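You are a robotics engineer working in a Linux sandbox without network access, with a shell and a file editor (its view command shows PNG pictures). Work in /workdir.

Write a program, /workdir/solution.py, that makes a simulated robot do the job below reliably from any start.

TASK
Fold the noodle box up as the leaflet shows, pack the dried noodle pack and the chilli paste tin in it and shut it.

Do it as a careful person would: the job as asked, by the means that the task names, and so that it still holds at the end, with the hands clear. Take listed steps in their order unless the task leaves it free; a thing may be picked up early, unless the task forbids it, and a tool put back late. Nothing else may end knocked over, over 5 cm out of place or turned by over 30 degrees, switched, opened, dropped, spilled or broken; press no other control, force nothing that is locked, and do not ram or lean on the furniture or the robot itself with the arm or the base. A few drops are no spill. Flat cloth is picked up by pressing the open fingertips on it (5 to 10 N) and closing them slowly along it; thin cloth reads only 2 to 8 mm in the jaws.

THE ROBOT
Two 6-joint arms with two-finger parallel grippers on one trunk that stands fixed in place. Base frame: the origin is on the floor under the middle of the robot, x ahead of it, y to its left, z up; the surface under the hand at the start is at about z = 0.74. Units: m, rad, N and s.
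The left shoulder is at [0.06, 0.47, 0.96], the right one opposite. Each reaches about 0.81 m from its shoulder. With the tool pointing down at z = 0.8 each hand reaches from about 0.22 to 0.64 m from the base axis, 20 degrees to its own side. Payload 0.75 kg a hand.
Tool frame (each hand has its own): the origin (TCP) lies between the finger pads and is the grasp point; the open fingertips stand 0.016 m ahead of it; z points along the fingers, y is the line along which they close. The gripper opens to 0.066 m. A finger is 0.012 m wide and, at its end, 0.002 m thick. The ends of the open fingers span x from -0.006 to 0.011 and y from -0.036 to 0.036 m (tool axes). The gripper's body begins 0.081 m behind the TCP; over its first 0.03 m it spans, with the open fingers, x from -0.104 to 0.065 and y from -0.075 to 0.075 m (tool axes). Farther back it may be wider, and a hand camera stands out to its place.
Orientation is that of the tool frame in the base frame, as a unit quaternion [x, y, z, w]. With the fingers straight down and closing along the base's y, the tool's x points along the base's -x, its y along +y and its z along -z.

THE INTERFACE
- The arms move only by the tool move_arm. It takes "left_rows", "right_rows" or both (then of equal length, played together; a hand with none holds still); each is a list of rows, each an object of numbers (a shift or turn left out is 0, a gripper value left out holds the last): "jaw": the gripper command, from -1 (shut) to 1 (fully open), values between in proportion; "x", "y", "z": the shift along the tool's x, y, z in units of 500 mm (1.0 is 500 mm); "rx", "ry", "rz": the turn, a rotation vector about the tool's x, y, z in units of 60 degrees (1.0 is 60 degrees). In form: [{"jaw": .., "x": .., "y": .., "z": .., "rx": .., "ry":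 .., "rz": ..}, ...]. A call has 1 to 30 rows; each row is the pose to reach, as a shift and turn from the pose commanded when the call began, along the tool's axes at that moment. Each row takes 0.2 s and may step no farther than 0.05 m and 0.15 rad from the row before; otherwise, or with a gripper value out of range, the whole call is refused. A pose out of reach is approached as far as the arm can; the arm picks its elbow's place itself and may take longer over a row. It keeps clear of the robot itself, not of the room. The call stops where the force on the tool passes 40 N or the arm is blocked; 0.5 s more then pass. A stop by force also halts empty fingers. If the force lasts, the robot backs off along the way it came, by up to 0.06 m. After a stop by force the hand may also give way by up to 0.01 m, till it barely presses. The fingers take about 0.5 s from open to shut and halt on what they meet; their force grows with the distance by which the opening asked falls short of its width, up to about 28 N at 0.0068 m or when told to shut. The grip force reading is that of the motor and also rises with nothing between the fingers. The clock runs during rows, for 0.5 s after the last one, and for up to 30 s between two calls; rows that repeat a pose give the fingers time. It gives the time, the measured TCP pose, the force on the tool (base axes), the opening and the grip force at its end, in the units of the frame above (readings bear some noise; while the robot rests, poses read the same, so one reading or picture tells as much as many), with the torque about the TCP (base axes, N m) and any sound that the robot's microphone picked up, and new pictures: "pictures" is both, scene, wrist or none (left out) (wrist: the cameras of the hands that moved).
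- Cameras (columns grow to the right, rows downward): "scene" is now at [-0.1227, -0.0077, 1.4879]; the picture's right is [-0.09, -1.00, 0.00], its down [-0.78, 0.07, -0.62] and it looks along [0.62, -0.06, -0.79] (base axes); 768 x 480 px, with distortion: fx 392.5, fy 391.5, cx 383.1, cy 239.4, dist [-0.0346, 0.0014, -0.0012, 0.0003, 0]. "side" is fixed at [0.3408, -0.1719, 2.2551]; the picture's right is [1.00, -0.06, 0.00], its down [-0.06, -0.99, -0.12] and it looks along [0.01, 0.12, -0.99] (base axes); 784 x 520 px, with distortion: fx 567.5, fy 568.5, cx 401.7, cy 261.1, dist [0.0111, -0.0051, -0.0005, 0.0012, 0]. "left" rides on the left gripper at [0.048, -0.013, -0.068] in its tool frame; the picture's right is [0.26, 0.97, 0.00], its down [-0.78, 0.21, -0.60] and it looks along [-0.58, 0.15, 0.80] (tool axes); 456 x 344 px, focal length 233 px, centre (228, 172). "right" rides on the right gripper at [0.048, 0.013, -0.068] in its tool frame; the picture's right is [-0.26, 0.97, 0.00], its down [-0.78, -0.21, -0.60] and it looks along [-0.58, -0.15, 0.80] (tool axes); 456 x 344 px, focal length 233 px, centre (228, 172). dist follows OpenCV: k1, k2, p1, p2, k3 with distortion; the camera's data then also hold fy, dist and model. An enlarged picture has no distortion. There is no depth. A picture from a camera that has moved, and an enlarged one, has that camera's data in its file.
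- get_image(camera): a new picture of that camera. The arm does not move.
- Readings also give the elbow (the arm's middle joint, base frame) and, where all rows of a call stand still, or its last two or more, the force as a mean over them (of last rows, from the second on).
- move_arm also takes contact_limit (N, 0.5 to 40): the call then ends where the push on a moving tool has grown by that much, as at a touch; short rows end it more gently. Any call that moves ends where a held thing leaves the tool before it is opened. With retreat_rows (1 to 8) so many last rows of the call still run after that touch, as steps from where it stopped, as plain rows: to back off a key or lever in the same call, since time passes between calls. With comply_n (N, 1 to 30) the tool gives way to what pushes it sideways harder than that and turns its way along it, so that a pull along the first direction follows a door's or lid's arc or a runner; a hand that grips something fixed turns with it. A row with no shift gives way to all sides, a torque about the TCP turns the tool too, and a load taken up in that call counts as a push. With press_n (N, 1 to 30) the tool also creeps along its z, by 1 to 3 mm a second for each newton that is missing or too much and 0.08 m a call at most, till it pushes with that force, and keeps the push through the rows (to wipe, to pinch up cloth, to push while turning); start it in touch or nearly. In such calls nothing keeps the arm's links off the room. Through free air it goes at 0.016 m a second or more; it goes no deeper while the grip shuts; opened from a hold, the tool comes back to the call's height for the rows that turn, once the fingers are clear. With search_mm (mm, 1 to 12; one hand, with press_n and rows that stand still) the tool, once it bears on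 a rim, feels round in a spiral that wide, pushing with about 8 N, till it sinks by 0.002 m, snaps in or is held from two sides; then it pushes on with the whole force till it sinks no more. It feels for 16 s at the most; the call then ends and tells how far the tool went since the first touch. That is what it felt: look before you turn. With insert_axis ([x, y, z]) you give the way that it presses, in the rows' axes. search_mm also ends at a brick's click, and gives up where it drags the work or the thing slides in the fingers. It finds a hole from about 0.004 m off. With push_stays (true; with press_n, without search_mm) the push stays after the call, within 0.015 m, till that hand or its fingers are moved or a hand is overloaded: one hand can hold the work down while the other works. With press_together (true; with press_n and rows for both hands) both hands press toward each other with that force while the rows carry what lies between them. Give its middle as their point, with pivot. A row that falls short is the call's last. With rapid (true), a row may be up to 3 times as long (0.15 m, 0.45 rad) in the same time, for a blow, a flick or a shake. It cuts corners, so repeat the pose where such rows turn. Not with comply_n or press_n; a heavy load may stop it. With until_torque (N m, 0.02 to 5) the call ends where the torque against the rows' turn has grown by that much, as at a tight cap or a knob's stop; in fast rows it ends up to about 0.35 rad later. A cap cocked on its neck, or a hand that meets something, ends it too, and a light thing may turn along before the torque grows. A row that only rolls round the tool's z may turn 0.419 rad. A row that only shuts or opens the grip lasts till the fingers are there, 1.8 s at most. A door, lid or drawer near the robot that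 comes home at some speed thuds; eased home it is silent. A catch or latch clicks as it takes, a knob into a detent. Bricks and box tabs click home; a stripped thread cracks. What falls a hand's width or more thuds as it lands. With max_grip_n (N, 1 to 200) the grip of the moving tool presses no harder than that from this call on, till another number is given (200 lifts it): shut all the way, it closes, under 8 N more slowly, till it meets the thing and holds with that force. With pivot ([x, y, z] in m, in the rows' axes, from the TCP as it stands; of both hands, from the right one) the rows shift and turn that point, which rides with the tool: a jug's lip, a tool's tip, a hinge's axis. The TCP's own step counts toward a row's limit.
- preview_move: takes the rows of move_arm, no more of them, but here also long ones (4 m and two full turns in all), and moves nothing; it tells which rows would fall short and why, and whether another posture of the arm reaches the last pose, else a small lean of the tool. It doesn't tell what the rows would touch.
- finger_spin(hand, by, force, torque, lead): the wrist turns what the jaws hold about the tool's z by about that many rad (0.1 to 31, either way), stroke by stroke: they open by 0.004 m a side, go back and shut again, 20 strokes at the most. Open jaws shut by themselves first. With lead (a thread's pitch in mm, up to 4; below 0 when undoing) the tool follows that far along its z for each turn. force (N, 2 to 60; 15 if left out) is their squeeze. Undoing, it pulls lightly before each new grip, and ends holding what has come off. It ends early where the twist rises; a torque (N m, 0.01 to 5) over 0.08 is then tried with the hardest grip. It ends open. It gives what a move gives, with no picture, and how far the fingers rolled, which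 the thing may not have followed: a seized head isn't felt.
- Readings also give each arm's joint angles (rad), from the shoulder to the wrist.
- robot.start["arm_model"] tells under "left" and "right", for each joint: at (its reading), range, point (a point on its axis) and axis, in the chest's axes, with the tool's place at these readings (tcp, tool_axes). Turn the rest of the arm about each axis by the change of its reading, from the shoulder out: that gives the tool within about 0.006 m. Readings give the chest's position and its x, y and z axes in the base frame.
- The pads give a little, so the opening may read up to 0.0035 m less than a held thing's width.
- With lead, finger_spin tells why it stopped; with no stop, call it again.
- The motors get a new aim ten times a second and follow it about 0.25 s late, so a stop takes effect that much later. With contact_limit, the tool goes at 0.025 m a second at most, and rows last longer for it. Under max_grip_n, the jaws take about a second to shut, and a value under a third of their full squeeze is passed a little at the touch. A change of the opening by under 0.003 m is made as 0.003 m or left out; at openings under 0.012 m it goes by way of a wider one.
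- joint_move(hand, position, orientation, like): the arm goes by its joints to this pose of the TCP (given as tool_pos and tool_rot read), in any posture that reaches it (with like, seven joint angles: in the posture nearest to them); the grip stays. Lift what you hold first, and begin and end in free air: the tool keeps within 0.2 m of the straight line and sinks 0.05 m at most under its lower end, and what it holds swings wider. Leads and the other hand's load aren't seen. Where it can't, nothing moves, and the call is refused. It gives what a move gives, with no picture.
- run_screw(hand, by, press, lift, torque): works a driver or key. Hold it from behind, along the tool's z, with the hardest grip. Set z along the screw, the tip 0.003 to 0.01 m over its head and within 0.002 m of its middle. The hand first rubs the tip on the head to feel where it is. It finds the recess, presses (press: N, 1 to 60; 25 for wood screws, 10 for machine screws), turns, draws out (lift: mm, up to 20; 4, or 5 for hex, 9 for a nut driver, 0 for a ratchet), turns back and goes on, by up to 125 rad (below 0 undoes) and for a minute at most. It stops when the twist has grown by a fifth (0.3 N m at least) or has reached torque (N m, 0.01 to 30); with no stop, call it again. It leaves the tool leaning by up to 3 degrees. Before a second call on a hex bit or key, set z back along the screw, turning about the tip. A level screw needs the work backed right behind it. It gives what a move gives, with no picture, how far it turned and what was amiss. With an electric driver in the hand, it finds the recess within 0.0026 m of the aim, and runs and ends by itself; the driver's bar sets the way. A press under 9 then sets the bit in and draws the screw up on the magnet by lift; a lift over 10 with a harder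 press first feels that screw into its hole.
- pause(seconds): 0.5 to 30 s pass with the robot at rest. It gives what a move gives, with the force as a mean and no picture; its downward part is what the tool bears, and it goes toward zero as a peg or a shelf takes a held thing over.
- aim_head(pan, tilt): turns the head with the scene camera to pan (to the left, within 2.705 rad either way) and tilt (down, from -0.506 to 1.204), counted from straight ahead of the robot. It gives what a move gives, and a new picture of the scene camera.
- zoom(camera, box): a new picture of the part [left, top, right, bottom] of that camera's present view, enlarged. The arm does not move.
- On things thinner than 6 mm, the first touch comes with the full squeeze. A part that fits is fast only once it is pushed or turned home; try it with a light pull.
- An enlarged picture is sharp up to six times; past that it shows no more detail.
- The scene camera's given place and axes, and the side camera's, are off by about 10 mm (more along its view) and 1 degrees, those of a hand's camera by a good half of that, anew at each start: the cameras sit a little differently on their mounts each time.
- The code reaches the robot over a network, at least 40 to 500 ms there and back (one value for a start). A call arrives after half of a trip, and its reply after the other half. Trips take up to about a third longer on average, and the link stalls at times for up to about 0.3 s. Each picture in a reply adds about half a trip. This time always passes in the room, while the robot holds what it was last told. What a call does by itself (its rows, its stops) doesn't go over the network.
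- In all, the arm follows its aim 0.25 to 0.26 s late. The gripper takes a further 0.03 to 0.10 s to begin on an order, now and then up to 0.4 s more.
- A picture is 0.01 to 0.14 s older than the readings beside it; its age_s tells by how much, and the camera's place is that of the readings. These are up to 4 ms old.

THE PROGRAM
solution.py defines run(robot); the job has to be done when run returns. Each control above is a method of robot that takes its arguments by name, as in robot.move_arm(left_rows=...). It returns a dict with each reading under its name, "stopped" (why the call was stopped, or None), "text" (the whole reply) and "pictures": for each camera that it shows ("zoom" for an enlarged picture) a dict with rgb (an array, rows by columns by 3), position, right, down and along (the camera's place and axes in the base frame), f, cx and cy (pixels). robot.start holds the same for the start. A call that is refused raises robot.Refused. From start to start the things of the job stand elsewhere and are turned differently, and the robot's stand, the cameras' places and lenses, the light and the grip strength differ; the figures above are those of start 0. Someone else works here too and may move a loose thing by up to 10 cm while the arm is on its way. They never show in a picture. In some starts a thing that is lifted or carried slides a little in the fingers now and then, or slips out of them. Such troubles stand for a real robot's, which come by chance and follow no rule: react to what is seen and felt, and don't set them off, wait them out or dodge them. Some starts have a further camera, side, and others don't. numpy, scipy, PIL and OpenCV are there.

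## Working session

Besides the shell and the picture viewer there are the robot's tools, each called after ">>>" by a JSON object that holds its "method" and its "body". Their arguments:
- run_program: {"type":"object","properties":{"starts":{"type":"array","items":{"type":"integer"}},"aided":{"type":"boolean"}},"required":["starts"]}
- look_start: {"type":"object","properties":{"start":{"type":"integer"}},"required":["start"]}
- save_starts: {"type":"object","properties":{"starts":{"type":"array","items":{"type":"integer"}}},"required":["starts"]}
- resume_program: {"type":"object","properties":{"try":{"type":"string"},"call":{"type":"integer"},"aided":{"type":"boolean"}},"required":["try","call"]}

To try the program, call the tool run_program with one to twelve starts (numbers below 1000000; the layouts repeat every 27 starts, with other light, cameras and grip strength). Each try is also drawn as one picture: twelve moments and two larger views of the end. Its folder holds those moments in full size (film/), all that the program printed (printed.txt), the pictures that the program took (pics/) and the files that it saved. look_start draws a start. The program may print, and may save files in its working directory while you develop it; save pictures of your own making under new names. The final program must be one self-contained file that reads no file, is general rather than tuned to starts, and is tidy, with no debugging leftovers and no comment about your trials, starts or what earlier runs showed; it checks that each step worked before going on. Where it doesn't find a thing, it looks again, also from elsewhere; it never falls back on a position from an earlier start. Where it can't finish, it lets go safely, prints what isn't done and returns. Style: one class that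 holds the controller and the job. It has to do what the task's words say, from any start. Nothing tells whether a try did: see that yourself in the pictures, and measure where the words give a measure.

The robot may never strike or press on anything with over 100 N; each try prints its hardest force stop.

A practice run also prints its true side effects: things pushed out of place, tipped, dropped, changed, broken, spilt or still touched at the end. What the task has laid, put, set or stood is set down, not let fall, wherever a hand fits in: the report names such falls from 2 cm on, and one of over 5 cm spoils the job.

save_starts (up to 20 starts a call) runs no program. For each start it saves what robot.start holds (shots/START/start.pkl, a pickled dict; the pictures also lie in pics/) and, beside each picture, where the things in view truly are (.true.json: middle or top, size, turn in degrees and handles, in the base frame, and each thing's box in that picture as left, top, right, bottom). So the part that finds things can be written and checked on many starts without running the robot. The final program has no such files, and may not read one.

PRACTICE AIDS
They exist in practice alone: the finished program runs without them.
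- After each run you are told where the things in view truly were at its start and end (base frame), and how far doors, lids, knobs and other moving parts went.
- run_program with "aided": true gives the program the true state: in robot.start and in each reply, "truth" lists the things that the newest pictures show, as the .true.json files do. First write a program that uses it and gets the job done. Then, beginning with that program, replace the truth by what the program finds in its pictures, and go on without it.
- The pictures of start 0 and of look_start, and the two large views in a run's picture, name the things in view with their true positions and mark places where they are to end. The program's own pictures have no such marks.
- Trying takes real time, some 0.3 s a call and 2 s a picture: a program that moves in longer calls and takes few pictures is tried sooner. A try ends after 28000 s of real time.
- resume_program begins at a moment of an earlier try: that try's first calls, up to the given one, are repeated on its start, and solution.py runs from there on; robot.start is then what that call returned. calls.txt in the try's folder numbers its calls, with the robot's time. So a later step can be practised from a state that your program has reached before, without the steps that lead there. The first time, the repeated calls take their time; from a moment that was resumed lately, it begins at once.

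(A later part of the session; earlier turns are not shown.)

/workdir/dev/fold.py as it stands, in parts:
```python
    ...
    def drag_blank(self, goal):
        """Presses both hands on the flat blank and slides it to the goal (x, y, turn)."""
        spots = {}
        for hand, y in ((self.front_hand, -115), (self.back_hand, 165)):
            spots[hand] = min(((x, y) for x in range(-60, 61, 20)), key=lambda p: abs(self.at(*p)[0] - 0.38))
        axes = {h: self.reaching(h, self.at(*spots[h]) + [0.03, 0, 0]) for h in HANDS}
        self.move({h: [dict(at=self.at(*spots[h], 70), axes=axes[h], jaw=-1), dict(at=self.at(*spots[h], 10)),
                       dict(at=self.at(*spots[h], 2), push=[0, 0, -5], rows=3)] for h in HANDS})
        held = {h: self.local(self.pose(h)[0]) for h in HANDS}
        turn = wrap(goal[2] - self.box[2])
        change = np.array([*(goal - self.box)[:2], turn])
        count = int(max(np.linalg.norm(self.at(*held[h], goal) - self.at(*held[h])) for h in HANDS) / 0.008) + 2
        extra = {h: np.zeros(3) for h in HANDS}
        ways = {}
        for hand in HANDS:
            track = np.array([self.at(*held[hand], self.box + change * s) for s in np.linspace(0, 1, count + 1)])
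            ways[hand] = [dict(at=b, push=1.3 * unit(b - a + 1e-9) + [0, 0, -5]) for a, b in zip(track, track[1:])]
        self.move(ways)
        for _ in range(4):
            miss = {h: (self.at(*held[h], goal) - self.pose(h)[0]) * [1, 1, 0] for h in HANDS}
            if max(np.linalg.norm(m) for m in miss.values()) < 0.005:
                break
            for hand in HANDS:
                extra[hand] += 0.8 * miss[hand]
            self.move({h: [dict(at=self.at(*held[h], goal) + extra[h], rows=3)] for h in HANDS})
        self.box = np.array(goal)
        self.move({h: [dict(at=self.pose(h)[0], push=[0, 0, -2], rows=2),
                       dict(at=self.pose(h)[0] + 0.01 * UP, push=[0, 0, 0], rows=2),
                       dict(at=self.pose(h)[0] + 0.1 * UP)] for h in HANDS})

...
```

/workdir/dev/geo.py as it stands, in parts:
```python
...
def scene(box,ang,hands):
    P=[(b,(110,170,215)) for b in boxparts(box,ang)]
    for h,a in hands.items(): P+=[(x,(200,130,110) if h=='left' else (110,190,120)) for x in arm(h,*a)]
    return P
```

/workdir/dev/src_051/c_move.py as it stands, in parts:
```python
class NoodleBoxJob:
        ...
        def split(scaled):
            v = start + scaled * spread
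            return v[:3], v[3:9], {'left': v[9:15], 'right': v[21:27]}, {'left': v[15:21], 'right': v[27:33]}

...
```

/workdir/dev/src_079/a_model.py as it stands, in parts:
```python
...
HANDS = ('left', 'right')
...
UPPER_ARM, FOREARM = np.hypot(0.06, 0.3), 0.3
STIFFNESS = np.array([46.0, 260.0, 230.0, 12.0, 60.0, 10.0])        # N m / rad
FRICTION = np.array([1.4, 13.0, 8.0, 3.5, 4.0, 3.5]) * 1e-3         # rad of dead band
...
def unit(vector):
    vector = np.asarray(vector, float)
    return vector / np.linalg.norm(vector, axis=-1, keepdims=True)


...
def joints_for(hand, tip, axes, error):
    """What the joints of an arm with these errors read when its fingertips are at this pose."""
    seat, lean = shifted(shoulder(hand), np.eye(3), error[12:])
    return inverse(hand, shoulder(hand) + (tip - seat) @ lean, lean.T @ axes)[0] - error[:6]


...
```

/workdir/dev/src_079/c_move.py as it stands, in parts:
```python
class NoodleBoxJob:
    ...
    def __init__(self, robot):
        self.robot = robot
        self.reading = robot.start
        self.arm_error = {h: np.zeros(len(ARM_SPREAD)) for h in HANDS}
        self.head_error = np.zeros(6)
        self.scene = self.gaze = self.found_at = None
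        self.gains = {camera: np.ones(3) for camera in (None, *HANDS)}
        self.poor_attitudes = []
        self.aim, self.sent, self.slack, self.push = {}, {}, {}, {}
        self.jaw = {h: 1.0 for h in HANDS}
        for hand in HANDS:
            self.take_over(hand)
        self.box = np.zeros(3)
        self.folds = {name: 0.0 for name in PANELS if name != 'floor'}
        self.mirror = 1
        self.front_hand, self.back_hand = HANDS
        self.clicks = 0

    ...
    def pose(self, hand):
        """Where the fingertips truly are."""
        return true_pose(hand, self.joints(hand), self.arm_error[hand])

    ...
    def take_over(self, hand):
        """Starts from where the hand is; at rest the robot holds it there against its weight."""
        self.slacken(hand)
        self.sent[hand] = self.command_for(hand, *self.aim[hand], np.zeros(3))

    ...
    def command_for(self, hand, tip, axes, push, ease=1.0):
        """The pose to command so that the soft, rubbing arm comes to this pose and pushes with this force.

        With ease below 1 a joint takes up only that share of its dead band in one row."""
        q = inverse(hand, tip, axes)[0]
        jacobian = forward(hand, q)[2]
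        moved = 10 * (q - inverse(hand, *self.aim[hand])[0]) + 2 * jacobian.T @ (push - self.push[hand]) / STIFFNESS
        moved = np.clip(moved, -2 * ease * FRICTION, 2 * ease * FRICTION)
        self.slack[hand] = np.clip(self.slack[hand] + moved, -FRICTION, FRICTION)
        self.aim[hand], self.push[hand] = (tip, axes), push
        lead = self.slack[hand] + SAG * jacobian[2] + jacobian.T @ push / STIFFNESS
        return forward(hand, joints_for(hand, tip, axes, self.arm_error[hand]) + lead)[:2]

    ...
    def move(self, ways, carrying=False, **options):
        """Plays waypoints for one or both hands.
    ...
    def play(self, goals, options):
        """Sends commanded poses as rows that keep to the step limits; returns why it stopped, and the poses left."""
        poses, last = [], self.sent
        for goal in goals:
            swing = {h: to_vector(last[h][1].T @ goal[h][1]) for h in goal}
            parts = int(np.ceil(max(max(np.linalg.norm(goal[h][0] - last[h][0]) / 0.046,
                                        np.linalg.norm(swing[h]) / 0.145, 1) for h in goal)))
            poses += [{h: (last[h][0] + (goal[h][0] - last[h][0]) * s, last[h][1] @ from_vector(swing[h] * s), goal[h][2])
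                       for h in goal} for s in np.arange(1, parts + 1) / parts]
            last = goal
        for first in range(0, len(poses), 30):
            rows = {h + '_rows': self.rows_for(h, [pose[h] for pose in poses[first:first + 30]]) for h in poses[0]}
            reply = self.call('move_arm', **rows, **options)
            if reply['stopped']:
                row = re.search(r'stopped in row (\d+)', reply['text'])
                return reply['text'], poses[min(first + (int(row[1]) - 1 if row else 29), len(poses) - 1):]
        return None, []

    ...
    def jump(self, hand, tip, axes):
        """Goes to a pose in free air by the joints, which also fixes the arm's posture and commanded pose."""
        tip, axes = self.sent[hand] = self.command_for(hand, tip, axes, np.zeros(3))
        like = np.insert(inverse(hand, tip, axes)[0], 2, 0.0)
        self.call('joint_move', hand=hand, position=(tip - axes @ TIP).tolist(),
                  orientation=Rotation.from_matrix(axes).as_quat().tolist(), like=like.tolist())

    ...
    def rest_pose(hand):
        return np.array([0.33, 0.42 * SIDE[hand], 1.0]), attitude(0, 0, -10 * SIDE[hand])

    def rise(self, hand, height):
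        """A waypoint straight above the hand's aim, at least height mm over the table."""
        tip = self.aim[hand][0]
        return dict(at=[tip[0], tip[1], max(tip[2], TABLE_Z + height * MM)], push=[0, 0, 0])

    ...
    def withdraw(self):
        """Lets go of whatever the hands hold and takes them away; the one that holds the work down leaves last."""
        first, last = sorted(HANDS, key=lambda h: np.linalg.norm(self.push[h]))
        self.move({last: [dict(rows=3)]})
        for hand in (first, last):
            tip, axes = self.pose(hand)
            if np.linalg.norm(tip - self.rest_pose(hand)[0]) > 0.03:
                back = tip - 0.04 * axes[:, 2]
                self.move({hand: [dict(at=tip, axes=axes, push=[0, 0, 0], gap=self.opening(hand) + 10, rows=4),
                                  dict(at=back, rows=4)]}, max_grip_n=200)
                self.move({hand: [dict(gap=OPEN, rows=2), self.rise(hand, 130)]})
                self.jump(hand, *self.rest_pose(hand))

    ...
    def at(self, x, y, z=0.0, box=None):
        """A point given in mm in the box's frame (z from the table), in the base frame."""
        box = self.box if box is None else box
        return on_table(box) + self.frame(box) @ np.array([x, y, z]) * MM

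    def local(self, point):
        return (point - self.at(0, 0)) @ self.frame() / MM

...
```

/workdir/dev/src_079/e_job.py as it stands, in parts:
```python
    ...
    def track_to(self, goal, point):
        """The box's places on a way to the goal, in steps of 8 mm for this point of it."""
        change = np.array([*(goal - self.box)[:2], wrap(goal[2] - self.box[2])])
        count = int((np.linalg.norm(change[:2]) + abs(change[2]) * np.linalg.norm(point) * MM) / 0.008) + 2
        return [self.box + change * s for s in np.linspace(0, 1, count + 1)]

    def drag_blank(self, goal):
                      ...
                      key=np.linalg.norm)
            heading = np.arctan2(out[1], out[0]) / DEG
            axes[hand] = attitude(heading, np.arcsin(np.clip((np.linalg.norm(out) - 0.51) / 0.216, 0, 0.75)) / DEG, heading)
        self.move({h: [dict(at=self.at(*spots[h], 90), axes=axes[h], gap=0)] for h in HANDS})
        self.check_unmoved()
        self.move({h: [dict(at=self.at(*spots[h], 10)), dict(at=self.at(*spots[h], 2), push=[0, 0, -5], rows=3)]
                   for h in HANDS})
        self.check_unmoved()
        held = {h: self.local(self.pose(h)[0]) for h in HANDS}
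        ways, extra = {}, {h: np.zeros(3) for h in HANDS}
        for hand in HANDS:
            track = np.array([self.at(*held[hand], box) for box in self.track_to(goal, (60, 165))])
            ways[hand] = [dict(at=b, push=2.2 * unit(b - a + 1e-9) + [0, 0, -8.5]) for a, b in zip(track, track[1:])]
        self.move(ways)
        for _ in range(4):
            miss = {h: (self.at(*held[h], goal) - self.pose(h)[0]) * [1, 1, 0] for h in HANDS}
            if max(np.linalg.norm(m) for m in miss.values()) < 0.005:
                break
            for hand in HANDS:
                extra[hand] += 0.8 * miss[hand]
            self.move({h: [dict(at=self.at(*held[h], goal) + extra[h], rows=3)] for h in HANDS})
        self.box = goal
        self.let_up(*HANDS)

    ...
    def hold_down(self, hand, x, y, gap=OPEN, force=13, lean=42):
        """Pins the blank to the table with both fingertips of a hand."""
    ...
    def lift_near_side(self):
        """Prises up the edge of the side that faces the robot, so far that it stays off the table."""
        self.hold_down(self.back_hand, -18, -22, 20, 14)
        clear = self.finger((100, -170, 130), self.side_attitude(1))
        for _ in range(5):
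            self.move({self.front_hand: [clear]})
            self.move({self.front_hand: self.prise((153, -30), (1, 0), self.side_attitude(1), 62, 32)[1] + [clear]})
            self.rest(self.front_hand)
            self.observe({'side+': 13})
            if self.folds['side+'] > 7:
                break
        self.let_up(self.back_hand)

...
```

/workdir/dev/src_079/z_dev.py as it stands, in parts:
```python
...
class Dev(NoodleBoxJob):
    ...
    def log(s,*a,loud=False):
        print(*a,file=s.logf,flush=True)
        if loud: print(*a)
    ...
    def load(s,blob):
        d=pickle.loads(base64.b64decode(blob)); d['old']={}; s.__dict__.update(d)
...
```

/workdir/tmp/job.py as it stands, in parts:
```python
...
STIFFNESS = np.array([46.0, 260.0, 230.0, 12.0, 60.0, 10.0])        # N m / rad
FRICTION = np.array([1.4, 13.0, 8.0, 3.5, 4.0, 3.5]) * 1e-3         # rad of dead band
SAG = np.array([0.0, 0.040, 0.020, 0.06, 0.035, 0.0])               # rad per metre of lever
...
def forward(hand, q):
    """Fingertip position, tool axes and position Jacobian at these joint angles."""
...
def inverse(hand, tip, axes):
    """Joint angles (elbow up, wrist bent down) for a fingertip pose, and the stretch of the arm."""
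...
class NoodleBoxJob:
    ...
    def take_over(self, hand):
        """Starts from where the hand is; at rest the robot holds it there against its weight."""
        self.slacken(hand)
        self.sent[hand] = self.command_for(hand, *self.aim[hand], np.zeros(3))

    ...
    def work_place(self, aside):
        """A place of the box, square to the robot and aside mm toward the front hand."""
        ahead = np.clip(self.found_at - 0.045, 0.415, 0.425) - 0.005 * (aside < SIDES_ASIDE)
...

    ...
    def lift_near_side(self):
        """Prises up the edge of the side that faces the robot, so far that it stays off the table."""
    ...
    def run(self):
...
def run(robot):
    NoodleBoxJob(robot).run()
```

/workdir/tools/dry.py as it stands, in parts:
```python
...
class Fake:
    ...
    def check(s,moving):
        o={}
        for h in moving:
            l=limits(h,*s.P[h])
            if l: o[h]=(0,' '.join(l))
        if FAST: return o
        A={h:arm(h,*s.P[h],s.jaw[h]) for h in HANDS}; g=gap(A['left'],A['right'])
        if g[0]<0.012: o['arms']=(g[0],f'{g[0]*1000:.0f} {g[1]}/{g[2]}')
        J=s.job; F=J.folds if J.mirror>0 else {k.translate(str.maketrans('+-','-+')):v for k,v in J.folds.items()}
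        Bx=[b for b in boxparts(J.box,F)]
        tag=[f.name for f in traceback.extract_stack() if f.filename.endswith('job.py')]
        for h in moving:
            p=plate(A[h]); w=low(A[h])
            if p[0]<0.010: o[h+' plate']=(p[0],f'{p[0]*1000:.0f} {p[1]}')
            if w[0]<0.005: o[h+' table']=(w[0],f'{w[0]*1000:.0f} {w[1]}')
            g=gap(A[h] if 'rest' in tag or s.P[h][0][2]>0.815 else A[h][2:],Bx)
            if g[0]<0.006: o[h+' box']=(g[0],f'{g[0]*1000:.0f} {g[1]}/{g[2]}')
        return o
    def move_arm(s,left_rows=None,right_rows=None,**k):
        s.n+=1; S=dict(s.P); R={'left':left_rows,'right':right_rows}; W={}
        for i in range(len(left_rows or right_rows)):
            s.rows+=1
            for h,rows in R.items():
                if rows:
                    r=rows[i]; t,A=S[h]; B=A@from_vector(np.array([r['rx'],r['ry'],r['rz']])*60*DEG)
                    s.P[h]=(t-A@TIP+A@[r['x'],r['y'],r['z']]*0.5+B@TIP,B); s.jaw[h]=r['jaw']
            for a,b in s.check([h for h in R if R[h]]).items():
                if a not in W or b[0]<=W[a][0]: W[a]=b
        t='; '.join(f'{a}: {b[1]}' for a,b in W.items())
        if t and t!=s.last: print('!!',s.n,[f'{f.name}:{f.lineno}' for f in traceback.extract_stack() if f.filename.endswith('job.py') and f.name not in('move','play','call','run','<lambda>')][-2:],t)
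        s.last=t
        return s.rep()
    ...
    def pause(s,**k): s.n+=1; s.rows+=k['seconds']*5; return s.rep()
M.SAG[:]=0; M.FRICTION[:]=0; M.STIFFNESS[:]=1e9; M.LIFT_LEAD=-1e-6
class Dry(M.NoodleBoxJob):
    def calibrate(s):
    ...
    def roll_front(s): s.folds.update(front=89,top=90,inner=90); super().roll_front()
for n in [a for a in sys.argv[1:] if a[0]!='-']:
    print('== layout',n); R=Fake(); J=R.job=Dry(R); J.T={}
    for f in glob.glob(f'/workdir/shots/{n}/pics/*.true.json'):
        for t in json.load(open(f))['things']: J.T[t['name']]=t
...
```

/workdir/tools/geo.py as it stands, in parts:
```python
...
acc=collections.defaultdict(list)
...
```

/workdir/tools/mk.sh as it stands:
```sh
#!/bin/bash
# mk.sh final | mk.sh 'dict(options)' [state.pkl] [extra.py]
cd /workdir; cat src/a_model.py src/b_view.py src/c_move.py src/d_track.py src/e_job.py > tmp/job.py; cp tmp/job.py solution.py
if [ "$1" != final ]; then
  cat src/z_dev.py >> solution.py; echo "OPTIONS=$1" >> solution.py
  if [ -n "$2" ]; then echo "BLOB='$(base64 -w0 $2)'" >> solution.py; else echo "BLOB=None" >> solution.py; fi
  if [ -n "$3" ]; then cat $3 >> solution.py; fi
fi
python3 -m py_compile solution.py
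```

```bash
cd /workdir && python3 - <<'E'
import re,glob,numpy as np
v=[]
for f in glob.glob('runs/0[6-8]*/log.txt'):
    for l in open(f):
        if ' rest:' in l:
            for m in re.finditer(r' ([lr]) \S+ \S+ \S+ e (\S+) (\S+) (\S+) g',l):
                v.append((np.linalg.norm([float(x) for x in m.groups()[1:]]),f,l[:90]))
a=np.array([x[0] for x in v]); print(len(a),np.percentile(a,[50,90,97,99]))
import collections
c=collections.Counter(f for e,f,l in v if e>5.0)
print(c)
for e,f,l in v:
    if 4.6<e and not ('107' in f or '206' in f): print(round(e,1),f,l.strip())
E
ls runs/*/log.txt | tail -40 | tr '\n' ' '; cat dev/geo.py | sed -n 1,200p | grep -n "def limits" -A14
```

```text
1754 [2.23606798 3.46410162 4.24264069 5.14467198]
Counter({'runs/061_start107/log.txt': 6, 'runs/080_start206/log.txt': 5, 'runs/060_start73/log.txt': 2, 'runs/064_start155/log.txt': 1, 'runs/063_start135/log.txt': 1, 'runs/064_start149/log.txt': 1, 'runs/060_start72/log.txt': 1, 'runs/071_start179/log.txt': 1, 'runs/060_start67/log.txt': 1, 'runs/060_start68/log.txt': 1, 'runs/076_start203/log.txt': 1, 'runs/060_start58/log.txt': 1, 'runs/067_start179/log.txt': 1})
5.8 runs/064_start155/log.txt [339] rest:604 r 85 416 262.9 e 0 -5 3 g60 |box 2 -2 0.3 tilt 1  F 14 3
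5.2 runs/063_start135/log.txt [279] rest:604 r 82 -415 260.6 e 1 5 1 g40 |box -0 1 0.1  F 3 8
4.7 runs/064_start149/log.txt [225] rest:604 r 84 421 263.0 e 3 -2 3 g24 |box -1 -0 1.0  F 20 5
5.1 runs/064_start149/log.txt [304] rest:604 l 88 -415 262.6 e 4 1 3 g40 |box 1 3 -1.1  F 7 3
5.1 runs/060_start73/log.txt [96] rest:584 l 88 -336 261.5 e 3 4 1 g0 r 86 499 260.6 e 1 -1 1 g0 |box 1 1 -0.6  F 4 7
5.1 runs/060_start73/log.txt [131] rest:584 r 68 501 264.9 e 1 0 5 g66 |box 0 0 0.2  F 3 4
4.7 runs/061_start87/log.txt [165] rest:598 l 101 -344 262.7 e -3 -2 3 g24 |box 1 -0 0.2  F 4 18
5.4 runs/060_start72/log.txt [178] rest:584 l 83 -354 259.5 e -2 -5 -0 g24 |box -0 0 0.0  F 3 17
5.4 runs/071_start179/log.txt [248] rest:604 l 85 -416 259.6 e 5 2 -0 g30 |box -1 0 0.2  F 6 21
5.1 runs/060_start67/log.txt [228] rest:584 l 78 -418 259.4 e 5 0 -1 g66 |box -1 1 -0.1  F 5 5
4.7 runs/063_start138/log.txt [161] rest:604 r 93 494 261.9 e 3 -3 2 g66 |box 1 1 0.2  F 4 4
5.0 runs/060_start68/log.txt [114] rest:584 l 88 -340 263.7 e 3 -0 4 g0 r 85 500 261.0 e -0 -0 1 g0 |box 10 4 -4.4  F 4
5.2 runs/060_start68/log.txt [181] rest:584 l 95 -335 264.8 e 1 1 5 g66 |box 0 0 -0.0  F 7 18
5.0 runs/060_start68/log.txt [228] rest:584 r 80 425 264.0 e -3 -0 4 g24 |box 0 -1 0.1  F 18 7
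6.4 runs/076_start203/log.txt [125] rest:609 l 85 -341 262.1 e 0 -1 2 g0 r 90 504 260.0 e 5 4 -0 g0 |box 1 -1 -3.7  F 5
5.0 runs/076_start203/log.txt [157] rest:609 l 107 -336 262.8 e -0 -4 3 g66 |box -1 1 -0.4  F 5 15
5.1 runs/060_start58/log.txt [158] rest:584 l 103 -335 260.3 e 5 1 0 g66 |box -1 2 -0.5  F 4 18
5.0 runs/063_start132/log.txt [201] rest:604 l 80 -425 260.1 e -0 -5 0 g0 r 81 420 262.3 e 1 -0 2 g0 |box -1 -4 -0.0  F
5.2 runs/067_start179/log.txt [164] rest:604 l 95 -338 260.6 e 5 1 1 g66 |box 1 -0 0.1  F 7 18
runs/063_start121/log.txt runs/063_start123/log.txt runs/063_start130/log.txt runs/063_start132/log.txt runs/063_start135/log.txt runs/063_start138/log.txt runs/063_start139/log.txt runs/064_start147/log.txt runs/064_start149/log.txt runs/064_start151/log.txt runs/064_start152/log.txt runs/064_start153/log.txt runs/064_start154/log.txt runs/064_start155/log.txt runs/064_start156/log.txt runs/064_start158/log.txt runs/064_start160/log.txt runs/064_start161/log.txt runs/064_start162/log.txt runs/067_start179/log.txt runs/070_start179/log.txt runs/071_start164/log.txt runs/071_start179/log.txt runs/072_start164/log.txt runs/072_start171/log.txt runs/072_start179/log.txt runs/073_start11/log.txt runs/073_start2/log.txt runs/073_start3/log.txt runs/073_start6/log.txt runs/073_start7/log.txt runs/073_start9/log.txt runs/076_start203/log.txt runs/078_start149/log.txt runs/078_start203/log.txt runs/078_start3/log.txt runs/078_start86/log.txt runs/078_start95/log.txt runs/080_start206/log.txt runs/080_start215/log.txt 47:def limits(hand,tip,axes):
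48-    q,st=inverse(hand,tip,axes); o=[]
49-    if st>0.592: o.append(f'stretch {st:.3f}')
50-    if q[1]>1.2: o.append(f'q2 {q[1]:.2f}')
51-    if q[4]<0.2: o.append(f'q5 {q[4]:.2f}')
52-    if q[4]>2.15: o.append(f'q5 {q[4]:.2f}')
53-    if abs(q[5])>3.0: o.append(f'q6 {q[5]:.2f}')
54-    if abs(q[3])>2.2: o.append(f'q4 {q[3]:.2f}')
55-    return o
56-def draw(parts,centre,az,el,size=420,span=0.5,label=''):
57-    d=-np.array([np.cos(el*DEG)*np.cos(az*DEG),np.cos(el*DEG)*np.sin(az*DEG),np.sin(el*DEG)]); r=unit(np.cross(d,UP)); u=np.cross(d,r)
58-    im=np.full((size,size,3),235,np.uint8); Z=np.full((size,size),9.0); yy,xx=np.mgrid[:size,:size]
59-    for (p,o,R),col in parts:
60-        W=p.v@R.T+o-centre; V=np.stack([W@r,W@u],1)/span*size+size/2; D=W@d
61-        for t,n in zip(p.tri,p.n@R.T):
```

```bash
cd /workdir && cat > tools/margin.py <<'E'
"""margin.py layout...: commanded joint margins (with leads) by step, on an ideal robot."""
import sys; args=[a for a in sys.argv[1:]]; sys.argv=[sys.argv[0],'-f']
src=open('/workdir/tools/dry.py').read().split("for n in [a for a in sys.argv")[0]
exec(src.replace("M.SAG[:]=0;","S0,F0,K0=M.SAG.copy(),M.FRICTION.copy(),M.STIFFNESS.copy(); M.SAG[:]=0;"))
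import io,contextlib
W={}
class D2(Dry):
    def command_for(s,hand,tip,axes,push,ease=1.0):
        q,st=M.inverse(hand,tip,axes); J=M.forward(hand,q)[2]
        c=q+S0*J[2]+J.T@push/K0
        stc=M.inverse(hand,*M.forward(hand,c+F0*[0,1,-1,0,0,0])[:2])[1]
        fr=[f for f in traceback.extract_stack() if f.filename.endswith('job.py') and f.name not in('move','play','call','run','<lambda>','command_for')]
        k=' '.join(f'{f.name}' for f in fr[-2:])
        v=np.array([c[1]+F0[1],-c[2]+F0[2],abs(c[3]),c[4],-c[4],abs(c[5]),st])
        W[k]=np.maximum(W.get(k,v),v)
        return super().command_for(hand,tip,axes,push,ease)
for n in args:
    R=Fake(); J=R.job=D2(R); J.T={}
    for f in glob.glob(f'/workdir/shots/{n}/pics/*.true.json'):
        for t in json.load(open(f))['things']: J.T[t['name']]=t
    with contextlib.redirect_stdout(io.StringIO()): J.run()
print('%-34s'%'limit','q2 1.222  -q3 -.035 |q4| 3.05 q5 2.199 -q5  |q6| 3.054 stretch')
for k,v in sorted(W.items(),key=lambda kv:-kv[1][0]): print('%-34s'%k,'  '.join('%6.3f'%x for x in v))
E
tools/mk.sh final; ls shots | tr '\n' ' '; time python3 tools/margin.py 0 1 2 3 5 17 26
```

```text
0 1 10 11 12 13 14 15 16 17 18 19 2 20 21 22 23 24 25 26 3 4 5 6 7 8 9 limit                              q2 1.222  -q3 -.035 |q4| 3.05 q5 2.199 -q5  |q6| 3.054 stretch
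lift_near_side hold_down            1.166  -0.836   0.742   1.342  -0.693   1.184   0.574
lift_near_side let_up               1.155  -0.832   0.744   0.829  -0.698   1.184   0.574
raise_side fold_side                1.069  -0.913   0.989   1.346  -0.395   1.693   0.566
lift_far_side hold_down             1.007  -1.154   0.919   1.360  -0.856   1.706   0.536
lift_far_side let_up                0.999  -1.152   0.918   0.979  -0.857   1.706   0.536
pack carry                          0.978  -0.828   0.330   1.601  -0.594   2.394   0.575
fold_ears fold_ear                  0.961  -0.858   0.016   1.371  -0.806   2.559   0.572
fold_front raise_front              0.956  -0.730   0.331   1.597  -0.640   0.995   0.584
carry pick_up                       0.933  -0.872   0.293   1.622  -0.572   1.465   0.570
put_aside carry                     0.921  -1.046   0.244   1.053  -0.584   1.503   0.550
fold_ears hold_down                 0.854  -1.496   1.289   1.364  -0.570   2.079   0.481
raise_side hold_down                0.854  -1.050   1.138   1.326  -0.570   1.775   0.550
fold_front roll_front               0.853  -1.165   0.991   1.338  -0.411   1.009   0.534
fold_ears let_up                    0.845  -1.495   1.306   0.703  -0.572   2.079   0.481
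raise_side let_up                   0.845  -1.495   1.152   0.682  -0.572   1.775   0.481
fold_tongue get_under               0.844  -1.263   1.281   1.327  -0.754   0.999   0.520
raise_back get_under                0.844  -1.263   1.473   1.326  -0.736   1.016   0.520
bring_to drag_blank                 0.842  -1.267   0.192   1.358  -0.248   0.413   0.519
raise_lid                           0.838  -1.263   0.161   0.926  -0.912   0.999   0.520
drag_blank let_up                   0.837  -1.252   0.117   1.186  -0.405   0.413   0.521
shut tuck_tongue                    0.830  -1.170   1.309   1.391  -0.617   2.201   0.534
raise_side lift_far_side            0.823  -1.101   0.492   1.351  -0.578   0.899   0.543
raise_lid leave_wall                0.821  -1.181   0.161   1.163  -0.919   0.997   0.532
fold_front hold_down                0.802  -1.651   1.345   1.363  -0.589   2.047   0.451
raise_lid take_wall                 0.801  -1.195   0.158   1.354  -0.939   0.993   0.530
slide_tray take_wall                0.801  -1.195   0.158   1.354  -0.939   0.993   0.530
bring_to slide_tray                 0.801  -1.262   0.161   0.939  -0.877   0.993   0.520
raise_lid fold_tongue               0.795  -1.442   1.295   1.295  -0.600   0.950   0.490
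fold_front let_up                   0.794  -1.647   1.360   0.677  -0.594   2.047   0.451
shut press_lid                      0.789  -1.401   1.927   1.306  -1.078   1.962   0.497
press_lid leave_lid                 0.756  -1.418   1.223   1.104  -0.625   0.355   0.495
carry rest                          0.750  -1.032   0.310   1.449  -0.710   2.170   0.552
slide_tray leave_wall               0.742  -1.305   0.161   1.105  -0.877   0.972   0.513
fold_ears rest                      0.729  -1.056   0.931   1.405  -0.639   1.562   0.549
lift_far_side rest                  0.706  -1.260   0.770   1.405  -0.727   1.427   0.520
raise_side rest                     0.654  -1.357   0.857   1.405  -0.639   1.359   0.505
raise_front prise                   0.621  -1.666   0.053   1.339  -0.553   0.974   0.447
bring_to rest                       0.574  -1.364   0.125   1.405  -0.755   0.886   0.503
raise_lid rest                      0.565  -1.307   0.573   1.405  -0.907   0.916   0.513
fold_front rest                     0.555  -1.293   0.989   1.405  -0.705   1.540   0.515
lift_near_side prise                0.515  -1.891   0.076   0.690  -0.411   0.924   0.398
shut rest                           0.484  -1.954   1.593   1.405  -1.019   0.990   0.384
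raise_lid raise_back                0.480  -1.422   1.453   0.945  -0.695   0.928   0.493
raise_side lift_near_side           0.458  -1.915   0.102   1.353  -0.440   0.969   0.393
lift_near_side rest                -0.072  -1.982   0.081   1.405  -0.715   0.875   0.377
__init__ take_over                 -0.257  -1.982   0.000   1.405  -1.405   0.009   0.377
real	0m19.997s
user	0m19.995s
sys	0m0.104s
```

```bash
cd /workdir && cat > tmp/pin.py <<'E'
import sys; sys.argv=[sys.argv[0]]
src=open('/workdir/tools/dry.py').read().split("for n in [a for a in sys.argv")[0].replace("g[0]<0.012","g[0]<0.05")
exec(src)
for x,y,lean in ((-18,-22,42),(-18,-22,46),(-8,-22,45),(0,-22,45),(8,-22,45)):
    print('==',x,y,lean)
    R=Fake(); J=R.job=Dry(R); J.T={}
    for f in glob.glob(f'/workdir/shots/17/pics/*.true.json'):
        for t in json.load(open(f))['things']: J.T[t['name']]=t
    J.calibrate(); J.box=J.work_place(80); print(J.box)
    h=J.hold_down
    def hd(hand,*a):
        h(hand,x,y,20,14,lean); q,st=M.inverse(hand,*J.aim[hand]); print('q2 %.3f st %.3f'%(q[1],st))
    J.hold_down=hd; J.lift_near_side()
E
python3 tmp/pin.py
```

```text
== -18 -22 42
[0.415      0.08       3.14159265]
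q2 1.144 st 0.574
!! 5 ['lift_near_side:1041', 'prise:1010'] arms: 37 finger/rail
!! 6 ['lift_near_side:1041', 'prise:1012'] arms: 22 rail/rail; left plate: 10 rail
!! 7 ['lift_near_side:1041', 'prise:1016'] arms: 18 rail/rail; left plate: 10 rail
!! 8 ['lift_near_side:1041', 'prise:1017'] arms: 18 rail/rail
!! 9 ['lift_near_side:1041', 'prise:1018'] arms: 20 rail/rail
!! 10 ['lift_near_side:1041', 'prise:1012'] arms: 22 rail/rail; left plate: 10 rail
!! 11 ['lift_near_side:1041', 'prise:1016'] arms: 18 rail/rail; left plate: 10 rail
!! 12 ['lift_near_side:1041', 'prise:1017'] arms: 18 rail/rail
!! 13 ['lift_near_side:1041', 'prise:1018'] arms: 19 finger/rail
!! 14 ['lift_near_side:1041'] arms: 19 finger/rail; left plate: 9 rail
== -18 -22 46
[0.415      0.08       3.14159265]
q2 1.127 st 0.567
!! 5 ['lift_near_side:1041', 'prise:1010'] arms: 38 finger/rail
!! 6 ['lift_near_side:1041', 'prise:1012'] arms: 25 rail/rail; left plate: 10 rail
!! 7 ['lift_near_side:1041', 'prise:1016'] arms: 23 rail/rail; left plate: 10 rail
!! 8 ['lift_near_side:1041', 'prise:1017'] arms: 22 rail/rail
!! 10 ['lift_near_side:1041', 'prise:1012'] arms: 25 rail/rail; left plate: 10 rail
!! 11 ['lift_near_side:1041', 'prise:1016'] arms: 23 rail/rail; left plate: 10 rail
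!! 12 ['lift_near_side:1041', 'prise:1017'] arms: 22 rail/rail
!! 13 ['lift_near_side:1041', 'prise:1018'] arms: 20 finger/rail
!! 14 ['lift_near_side:1041'] arms: 21 finger/rail; left plate: 9 rail
== -8 -22 45
[0.415      0.08       3.14159265]
q2 1.102 st 0.562
!! 5 ['lift_near_side:1041', 'prise:1010'] arms: 32 finger/rail
!! 6 ['lift_near_side:1041', 'prise:1012'] arms: 18 rail/rail; left plate: 10 rail
!! 7 ['lift_near_side:1041', 'prise:1016'] arms: 17 rail/rail; left plate: 10 rail
!! 8 ['lift_near_side:1041', 'prise:1017'] arms: 15 finger/rail
!! 9 ['lift_near_side:1041', 'prise:1018'] arms: 16 finger/rail
!! 10 ['lift_near_side:1041', 'prise:1012'] arms: 18 rail/rail; left plate: 10 rail
!! 11 ['lift_near_side:1041', 'prise:1016'] arms: 17 rail/rail; left plate: 10 rail
!! 12 ['lift_near_side:1041', 'prise:1017'] arms: 15 finger/rail
!! 13 ['lift_near_side:1041', 'prise:1018'] arms: 11 finger/rail
!! 14 ['lift_near_side:1041'] arms: 12 finger/rail; left plate: 9 rail
== 0 -22 45
[0.415      0.08       3.14159265]
q2 1.081 st 0.557
!! 5 ['lift_near_side:1041', 'prise:1010'] arms: 30 finger/rail
!! 6 ['lift_near_side:1041', 'prise:1012'] arms: 13 finger/rail; left plate: 10 rail
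!! 7 ['lift_near_side:1041', 'prise:1016'] arms: 10 finger/rail; left plate: 10 rail
!! 8 ['lift_near_side:1041', 'prise:1017'] arms: 10 finger/rail
!! 10 ['lift_near_side:1041', 'prise:1012'] arms: 13 finger/rail; left plate: 10 rail
!! 11 ['lift_near_side:1041', 'prise:1016'] arms: 10 finger/rail; left plate: 10 rail
!! 12 ['lift_near_side:1041', 'prise:1017'] arms: 10 finger/rail
!! 13 ['lift_near_side:1041', 'prise:1018'] arms: 8 finger/rail
!! 14 ['lift_near_side:1041'] arms: 8 finger/rail; left plate: 9 rail
== 8 -22 45
[0.415      0.08       3.14159265]
q2 1.061 st 0.552
!! 5 ['lift_near_side:1041', 'prise:1010'] arms: 27 finger/rail
!! 6 ['lift_near_side:1041', 'prise:1012'] arms: 9 finger/rail; left plate: 10 rail
!! 7 ['lift_near_side:1041', 'prise:1016'] arms: 6 finger/rail; left plate: 10 rail
!! 8 ['lift_near_side:1041', 'prise:1017'] arms: 5 finger/rail
!! 10 ['lift_near_side:1041', 'prise:1012'] arms: 9 finger/rail; left plate: 10 rail
!! 11 ['lift_near_side:1041', 'prise:1016'] arms: 6 finger/rail; left plate: 10 rail
!! 12 ['lift_near_side:1041', 'prise:1017'] arms: 5 finger/rail
!! 13 ['lift_near_side:1041', 'prise:1018'] arms: 6 finger/rail
!! 14 ['lift_near_side:1041'] arms: 7 finger/rail; left plate: 9 rail
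```

```bash
cd /workdir && cat tmp/dr.py; grep -h "drag_blank" runs/078_*/log.txt runs/076*/log.txt | grep -v "OBS" | awk '{print}' | cut -c1-150 | awk -F'[: ]' '{ if ($3+0>0) print }' | grep -v " g0 r .* 8[0-9]\.[0-9] e\| 9[0-9]\.[0-9] e" | head -90
```

```text
import glob,re,sys
for f in [f for p in sys.argv[1:] for f in sorted(glob.glob(f'/workdir/runs/{p}/log.txt'))]:
    L=open(f).read().split('\n'); o=[]; 
    for i,l in enumerate(L):
        if 'let_up' in l and 'drag_blank' in L[i-1]:
            k=i-1
            while 'drag_blank' in L[k]: k-=1
            m=re.search(r'\|box (\S+) (\S+) (\S+)',L[i-1]); e=re.search(r'\|box (\S+) (\S+) (\S+)',l)
            o.append(f"({m[1]},{m[2]},{m[3]})x{i-1-k}->[{e[1]},{e[2]},{e[3]}]")
    print(f.split('/')[-2],' '.join(o))
[102] drag_blank:937 l 46 -114 1.8 e 6 1 -0 g0 r -58 168 3.0 e 2 3 1 g0 |box -0 0 0.0  F 20 15
[104] drag_blank:945 l 12 -58 2.2 e 0 -7 0 g0 r -222 143 3.1 e -2 2 0 g0 |box -76 26 24.4  F 20 18
[105] drag_blank:952 l 11 -56 2.2 e 0 -10 0 g0 r -225 142 2.9 e -6 2 -0 g0 |box -78 27 24.4  F 23 16
[106] drag_blank:952 l 11 -55 2.1 e -1 -14 0 g0 r -226 142 2.8 e -11 3 -0 g0 |box -78 27 25.0  F 21 13
[107] drag_blank:952 l 11 -55 2.1 e -1 -16 0 g0 r -227 142 2.8 e -16 5 -0 g0 |box -78 28 25.0  F 24 8
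[108] drag_blank:952 l 11 -53 1.9 e -2 -18 0 g0 r -228 143 3.0 e -22 7 -0 g0 |box -79 29 25.0  F 22 8
[102] drag_blank:937 l 43 -116 1.8 e 3 -1 -0 g0 r -61 166 3.0 e -1 1 1 g0 |box -0 0 0.0  F 19 17
[104] drag_blank:945 l 11 -60 1.8 e 0 -6 -0 g0 r -222 137 3.2 e -1 0 0 g0 |box -77 25 25.3  F 19 20
[105] drag_blank:952 l 10 -59 1.8 e 0 -10 -0 g0 r -224 137 3.4 e -3 1 0 g0 |box -78 25 25.7  F 23 14
[106] drag_blank:952 l 10 -57 1.8 e -0 -12 -0 g0 r -226 138 3.5 e -7 1 1 g0 |box -79 27 26.3  F 21 12
[102] drag_blank:937 l -61 -120 1.5 e -1 -5 -0 g0 r 63 165 1.6 e 3 0 -0 g0 |box -0 0 -0.0  F 16 13
[104] drag_blank:945 l -206 -64 1.5 e 3 0 -0 g0 r 54 104 1.4 e 0 1 -0 g0 |box -79 3 -28.3  F 18 18
[110] drag_blank:937 l 24 -117 1.6 e 4 -2 -0 g0 r 42 169 1.6 e 2 4 -0 g0 |box 0 0 0.1  F 15 14
[112] drag_blank:945 l 6 -123 1.5 e 4 2 -0 g0 r 49 158 1.5 e -1 -0 -0 g0 |box -9 -4 -4.0  F 18 14
[102] drag_blank:937 l 63 166 1.6 e 3 1 -0 g0 r -60 -120 1.7 e 0 -5 -0 g0 |box 0 0 0.0  F 11 17
[104] drag_blank:945 l 80 68 1.6 e -1 2 0 g0 r -193 -75 1.7 e 4 -0 -0 g0 |box -71 -13 34.1 TG=1.3 F 13 18
[110] drag_blank:937 l 63 168 1.4 e 3 3 -1 g0 r 22 -118 1.6 e 2 -3 -0 g0 |box 1 -1 -0.4  F 17 14
[112] drag_blank:945 l 86 149 1.6 e 5 -4 0 g0 r 11 -131 1.8 e -2 -4 0 g0 |box 1 -12 5.3  F 9 5
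[113] drag_blank:952 l 88 148 1.6 e 11 -8 0 g0 r 10 -132 1.8 e -5 -8 0 g0 |box 2 -12 6.1  F 8 18
[114] drag_blank:952 l 88 148 1.3 e 17 -12 -0 g0 r 10 -132 1.7 e -7 -12 0 g0 |box 2 -12 6.1  F 18 20
[115] drag_blank:952 l 88 148 1.2 e 22 -16 -0 g0 r 10 -132 1.7 e -10 -16 0 g0 |box 2 -12 6.1  F 20 22
[116] drag_blank:952 l 88 148 1.1 e 28 -20 -0 g0 r 10 -132 1.7 e -13 -20 0 g0 |box 1 -12 6.1  F 22 23
[102] drag_blank:937 l 43 -115 1.4 e 3 0 -1 g0 r -60 167 3.3 e -0 2 1 g0 |box -0 0 0.0  F 14 15
[104] drag_blank:945 l 11 -58 1.8 e 0 -6 0 g0 r -222 141 3.1 e -1 2 -0 g0 |box -77 26 24.9  F 22 17
[105] drag_blank:952 l 10 -57 1.7 e -1 -10 0 g0 r -225 140 3.0 e -4 4 -0 g0 |box -78 27 25.3  F 22 17
[106] drag_blank:952 l 10 -56 1.7 e -2 -13 0 g0 r -226 140 3.2 e -8 4 -0 g0 |box -78 27 25.7  F 22 18
[102] drag_blank:926 l 43 -116 1.6 e 3 -1 -0 g0 r -61 166 3.2 e -1 1 1 g0 |box -0 0 0.0  F 17 16
[111] drag_blank:934 l 12 -59 1.8 e 1 -5 0 g0 r -223 137 3.5 e -2 -0 0 g0 |box -74 27 23.8  F 13 14
[112] drag_blank:941 l 12 -58 1.6 e 2 -9 0 g0 r -224 137 3.3 e -3 -0 0 g0 |box -74 28 23.9  F 18 9
[113] drag_blank:941 l 9 -54 1.9 e 1 -8 0 g0 r -227 139 3.2 e -9 3 0 g0 |box -77 32 24.4  F 19 8
[114] drag_blank:941 l 9 -54 1.9 e 0 -8 0 g0 r -228 140 3.3 e -13 5 0 g0 |box -77 32 24.1  F 8 10
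[115] drag_blank:941 l 10 -53 1.7 e -0 -7 0 g0 r -228 140 3.4 e -19 7 0 g0 |box -77 32 24.4  F 8 15
[121] drag_blank:926 l 42 -119 1.7 e 2 -4 -0 g0 r 1 171 1.7 e 1 6 -0 g0 |box -0 1 -0.2  F 15 15
[123] drag_blank:934 l 42 -118 1.7 e 1 -0 0 g0 r -27 166 2.0 e 1 -0 0 g0 |box -11 -4 2.0  F 12 19
```

```bash
cd /workdir && python3 - <<'E'
import re
def sub(f,a,b):
    s=open(f).read(); assert s.count(a)==1,(f,a,s.count(a)); open(f,'w').write(s.replace(a,b))
sub('src/a_model.py',"STIFFNESS = np.array([46.0","JOINT_RANGE = np.array([[-3.04, -1.8, 0.05, -3.04, -1.82, -3.04], [3.04, 1.212, 3.09, 3.04, 2.19, 3.04]])\nSTIFFNESS = np.array([46.0")
sub('src/c_move.py',"return forward(hand, joints_for(hand, tip, axes, self.arm_error[hand]) + lead)[:2]",
 "return forward(hand, np.clip(joints_for(hand, tip, axes, self.arm_error[hand]) + lead, *JOINT_RANGE))[:2]")
sub('src/c_move.py',"""        for hand in HANDS:
            self.take_over(hand)
        self.push.update(pushes)              # a hand that held the work down takes its push up again
        raise RuntimeError('a move was stopped: ' + str(self.reading['stopped']))""",
"""        for hand in HANDS if self.reading['stopped'] else ways:
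            self.take_over(hand)
        self.push.update(pushes)              # a hand that held the work down takes its push up again
        raise RuntimeError('a move ended early: ' + (self.reading['stopped'] or 'a pose is out of reach'))""")
sub('src/c_move.py',"            if reply['stopped']:\n","            if reply['stopped'] or 'out of reach' in reply['text']:\n")
sub('src/c_move.py',"""self.rise(hand, 130)]})
                self.jump(hand, *self.rest_pose(hand))""","""self.rise(hand, 130)]})
            self.jump(hand, *self.rest_pose(hand))""")
sub('src/e_job.py',"""        held = {h: self.local(self.pose(h)[0]) for h in HANDS}
        ways, extra = {}, {h: np.zeros(3) for h in HANDS}
        for hand in HANDS:
            track = np.array([self.at(*held[hand], box) for box in self.track_to(goal, (60, 165))])
            ways[hand] = [dict(at=b, push=2.2 * unit(b - a + 1e-9) + [0, 0, -8.5]) for a, b in zip(track, track[1:])]
        self.move(ways)
        for _ in range(4):
            miss = {h: (self.at(*held[h], goal) - self.pose(h)[0]) * [1, 1, 0] for h in HANDS}
            if max(np.linalg.norm(m) for m in miss.values()) < 0.005:
                break
            for hand in HANDS:
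                extra[hand] += 0.8 * miss[hand]
            self.move({h: [dict(at=self.at(*held[h], goal) + extra[h], rows=3)] for h in HANDS})
""","""        ways = {}
        for hand in HANDS:
            held = self.local(self.pose(hand)[0])
            track = np.array([self.at(*held, box) for box in self.track_to(goal, (60, 165))])
            ways[hand] = [dict(at=b, push=2.2 * unit(b - a + 1e-9) + [0, 0, -8.5]) for a, b in zip(track, track[1:])]
        self.move({h: way + [dict(rows=2)] for h, way in ways.items()})
""")
sub('src/e_job.py',"self.hold_down(self.back_hand, -18, -22, 20, 14)","self.hold_down(self.back_hand, -15, -20, 20, 14, 45)")
E
grep -n "stopped" src/*.py; python3 - <<'E'
import pickle,glob
for f in sorted(glob.glob('/workdir/shots/*/start.pkl'))[:1]:
    d=pickle.load(open(f,'rb')); print(repr(d.get('stopped')))
import json
print(sorted(round(t['centre'][0],3) for n in range(27) for t in json.load(open(glob.glob(f'/workdir/shots/{n}/pics/*scene.true.json')[0]))['things'] if t['name']=='noodle box'))
E
grep -rh "While.*stopped" runs/07*/printed.txt | head -3; tools/mk.sh final; python3 tools/dry.py 17 2 | head -40
```

```text
src/c_move.py:114:        for hand in HANDS if self.reading['stopped'] else ways:
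src/c_move.py:117:        raise RuntimeError('a move ended early: ' + (self.reading['stopped'] or 'a pose is out of reach'))
src/c_move.py:120:        """Sends commanded poses as rows that keep to the step limits; returns why it stopped, and the poses left."""
src/c_move.py:132:            if reply['stopped'] or 'out of reach' in reply['text']:
src/c_move.py:133:                row = re.search(r'stopped in row (\d+)', reply['text'])
None
[0.339, 0.347, 0.349, 0.35, 0.35, 0.37, 0.371, 0.374, 0.375, 0.377, 0.381, 0.383, 0.397, 0.406, 0.412, 0.42, 0.421, 0.423, 0.428, 0.436, 0.439, 0.443, 0.447, 0.449, 0.449, 0.455, 0.478]
While rolling the front wall over: a move was stopped: stopped in row 1 (right hand): the force on the tool changed by as much as was asked; the commanded pose now lies on the row's line, as far along as the tool got
While rolling the front wall over: a move was stopped: stopped in row 2 (left hand): the force on the tool changed by as much as was asked; the commanded pose now lies on the row's line, as far along as the tool got
While rolling the front wall over: a move was stopped: stopped in row 2 (left hand): the force on the tool changed by as much as was asked; the commanded pose now lies on the row's line, as far along as the tool got
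== layout 17
   carry dried noodle pack left rim 0.0 lean 0 [0.42 0.44 0.  ]
!! 20 ['lift_near_side:1035', 'prise:1006'] left plate: 10 rail
!! 24 ['lift_near_side:1035', 'prise:1006'] left plate: 10 rail
!! 28 ['raise_side:1085', 'lift_near_side:1035'] left plate: 9 rail
!! 66 ['fold_ears:1131', 'fold_ear:1116'] arms: 12 d405/d405
!! 118 ['fold_front:1222', 'raise_front:1172'] arms: 2 rail/d405
!! 120 ['fold_front:1222', 'raise_front:1175'] arms: 9 rail/d405
   carry dried noodle pack left rim 65.0 lean 16 [ 0.41 -0.01  6.28]
   carry chilli paste tin right rim 65.0 lean 20 [0.39 0.05 7.85]
!! 184 ['shut:1354', 'tuck_tongue:1314'] right box: -5 finger/tongue
!! 186 ['shut:1354', 'tuck_tongue:1319'] right box: 0 finger/lid
!! 187 ['shut:1354', 'tuck_tongue:1321'] right box: -5 finger/lid
!! 190 ['shut:1356', 'press_lid:1332'] arms: 7 finger/finger; left box: 2 finger/lid
!! 192 ['shut:1356', 'press_lid:1334'] left box: 5 finger/lid
The box is folded, packed and shut.
calls 194 time 664.6
== layout 2
   carry chilli paste tin right rim 0.0 lean 8 [ 0.42 -0.44  1.31]
!! 20 ['lift_near_side:1035', 'prise:1006'] right plate: 10 rail
!! 24 ['lift_near_side:1035', 'prise:1006'] right plate: 10 rail
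!! 28 ['raise_side:1085', 'lift_near_side:1035'] right plate: 9 rail
!! 34 ['raise_side:1094', 'fold_side:1066'] right plate: 10 rail
!! 66 ['fold_ears:1131', 'fold_ear:1116'] arms: 12 d405/d405
!! 118 ['fold_front:1222', 'raise_front:1172'] arms: 2 d405/rail
!! 120 ['fold_front:1222', 'raise_front:1175'] arms: 9 d405/rail
   carry dried noodle pack left rim 65.0 lean 12 [0.41 0.01 0.  ]
   carry chilli paste tin right rim 65.0 lean 0 [ 0.39 -0.05  4.71]
!! 183 ['shut:1354', 'tuck_tongue:1314'] left box: -5 finger/tongue
!! 185 ['shut:1354', 'tuck_tongue:1319'] left box: 0 finger/lid
!! 186 ['shut:1354', 'tuck_tongue:1321'] left box: -5 finger/lid
!! 189 ['shut:1356', 'press_lid:1332'] arms: 7 finger/finger; right box: 2 finger/lid
!! 191 ['shut:1356', 'press_lid:1334'] right box: 5 finger/lid
The box is folded, packed and shut.
calls 193 time 666.3000000000001
```

```bash
cd /workdir && tools/mk.sh 'dict(use_truth=False,last=3)'
```

```text
(no output)
```

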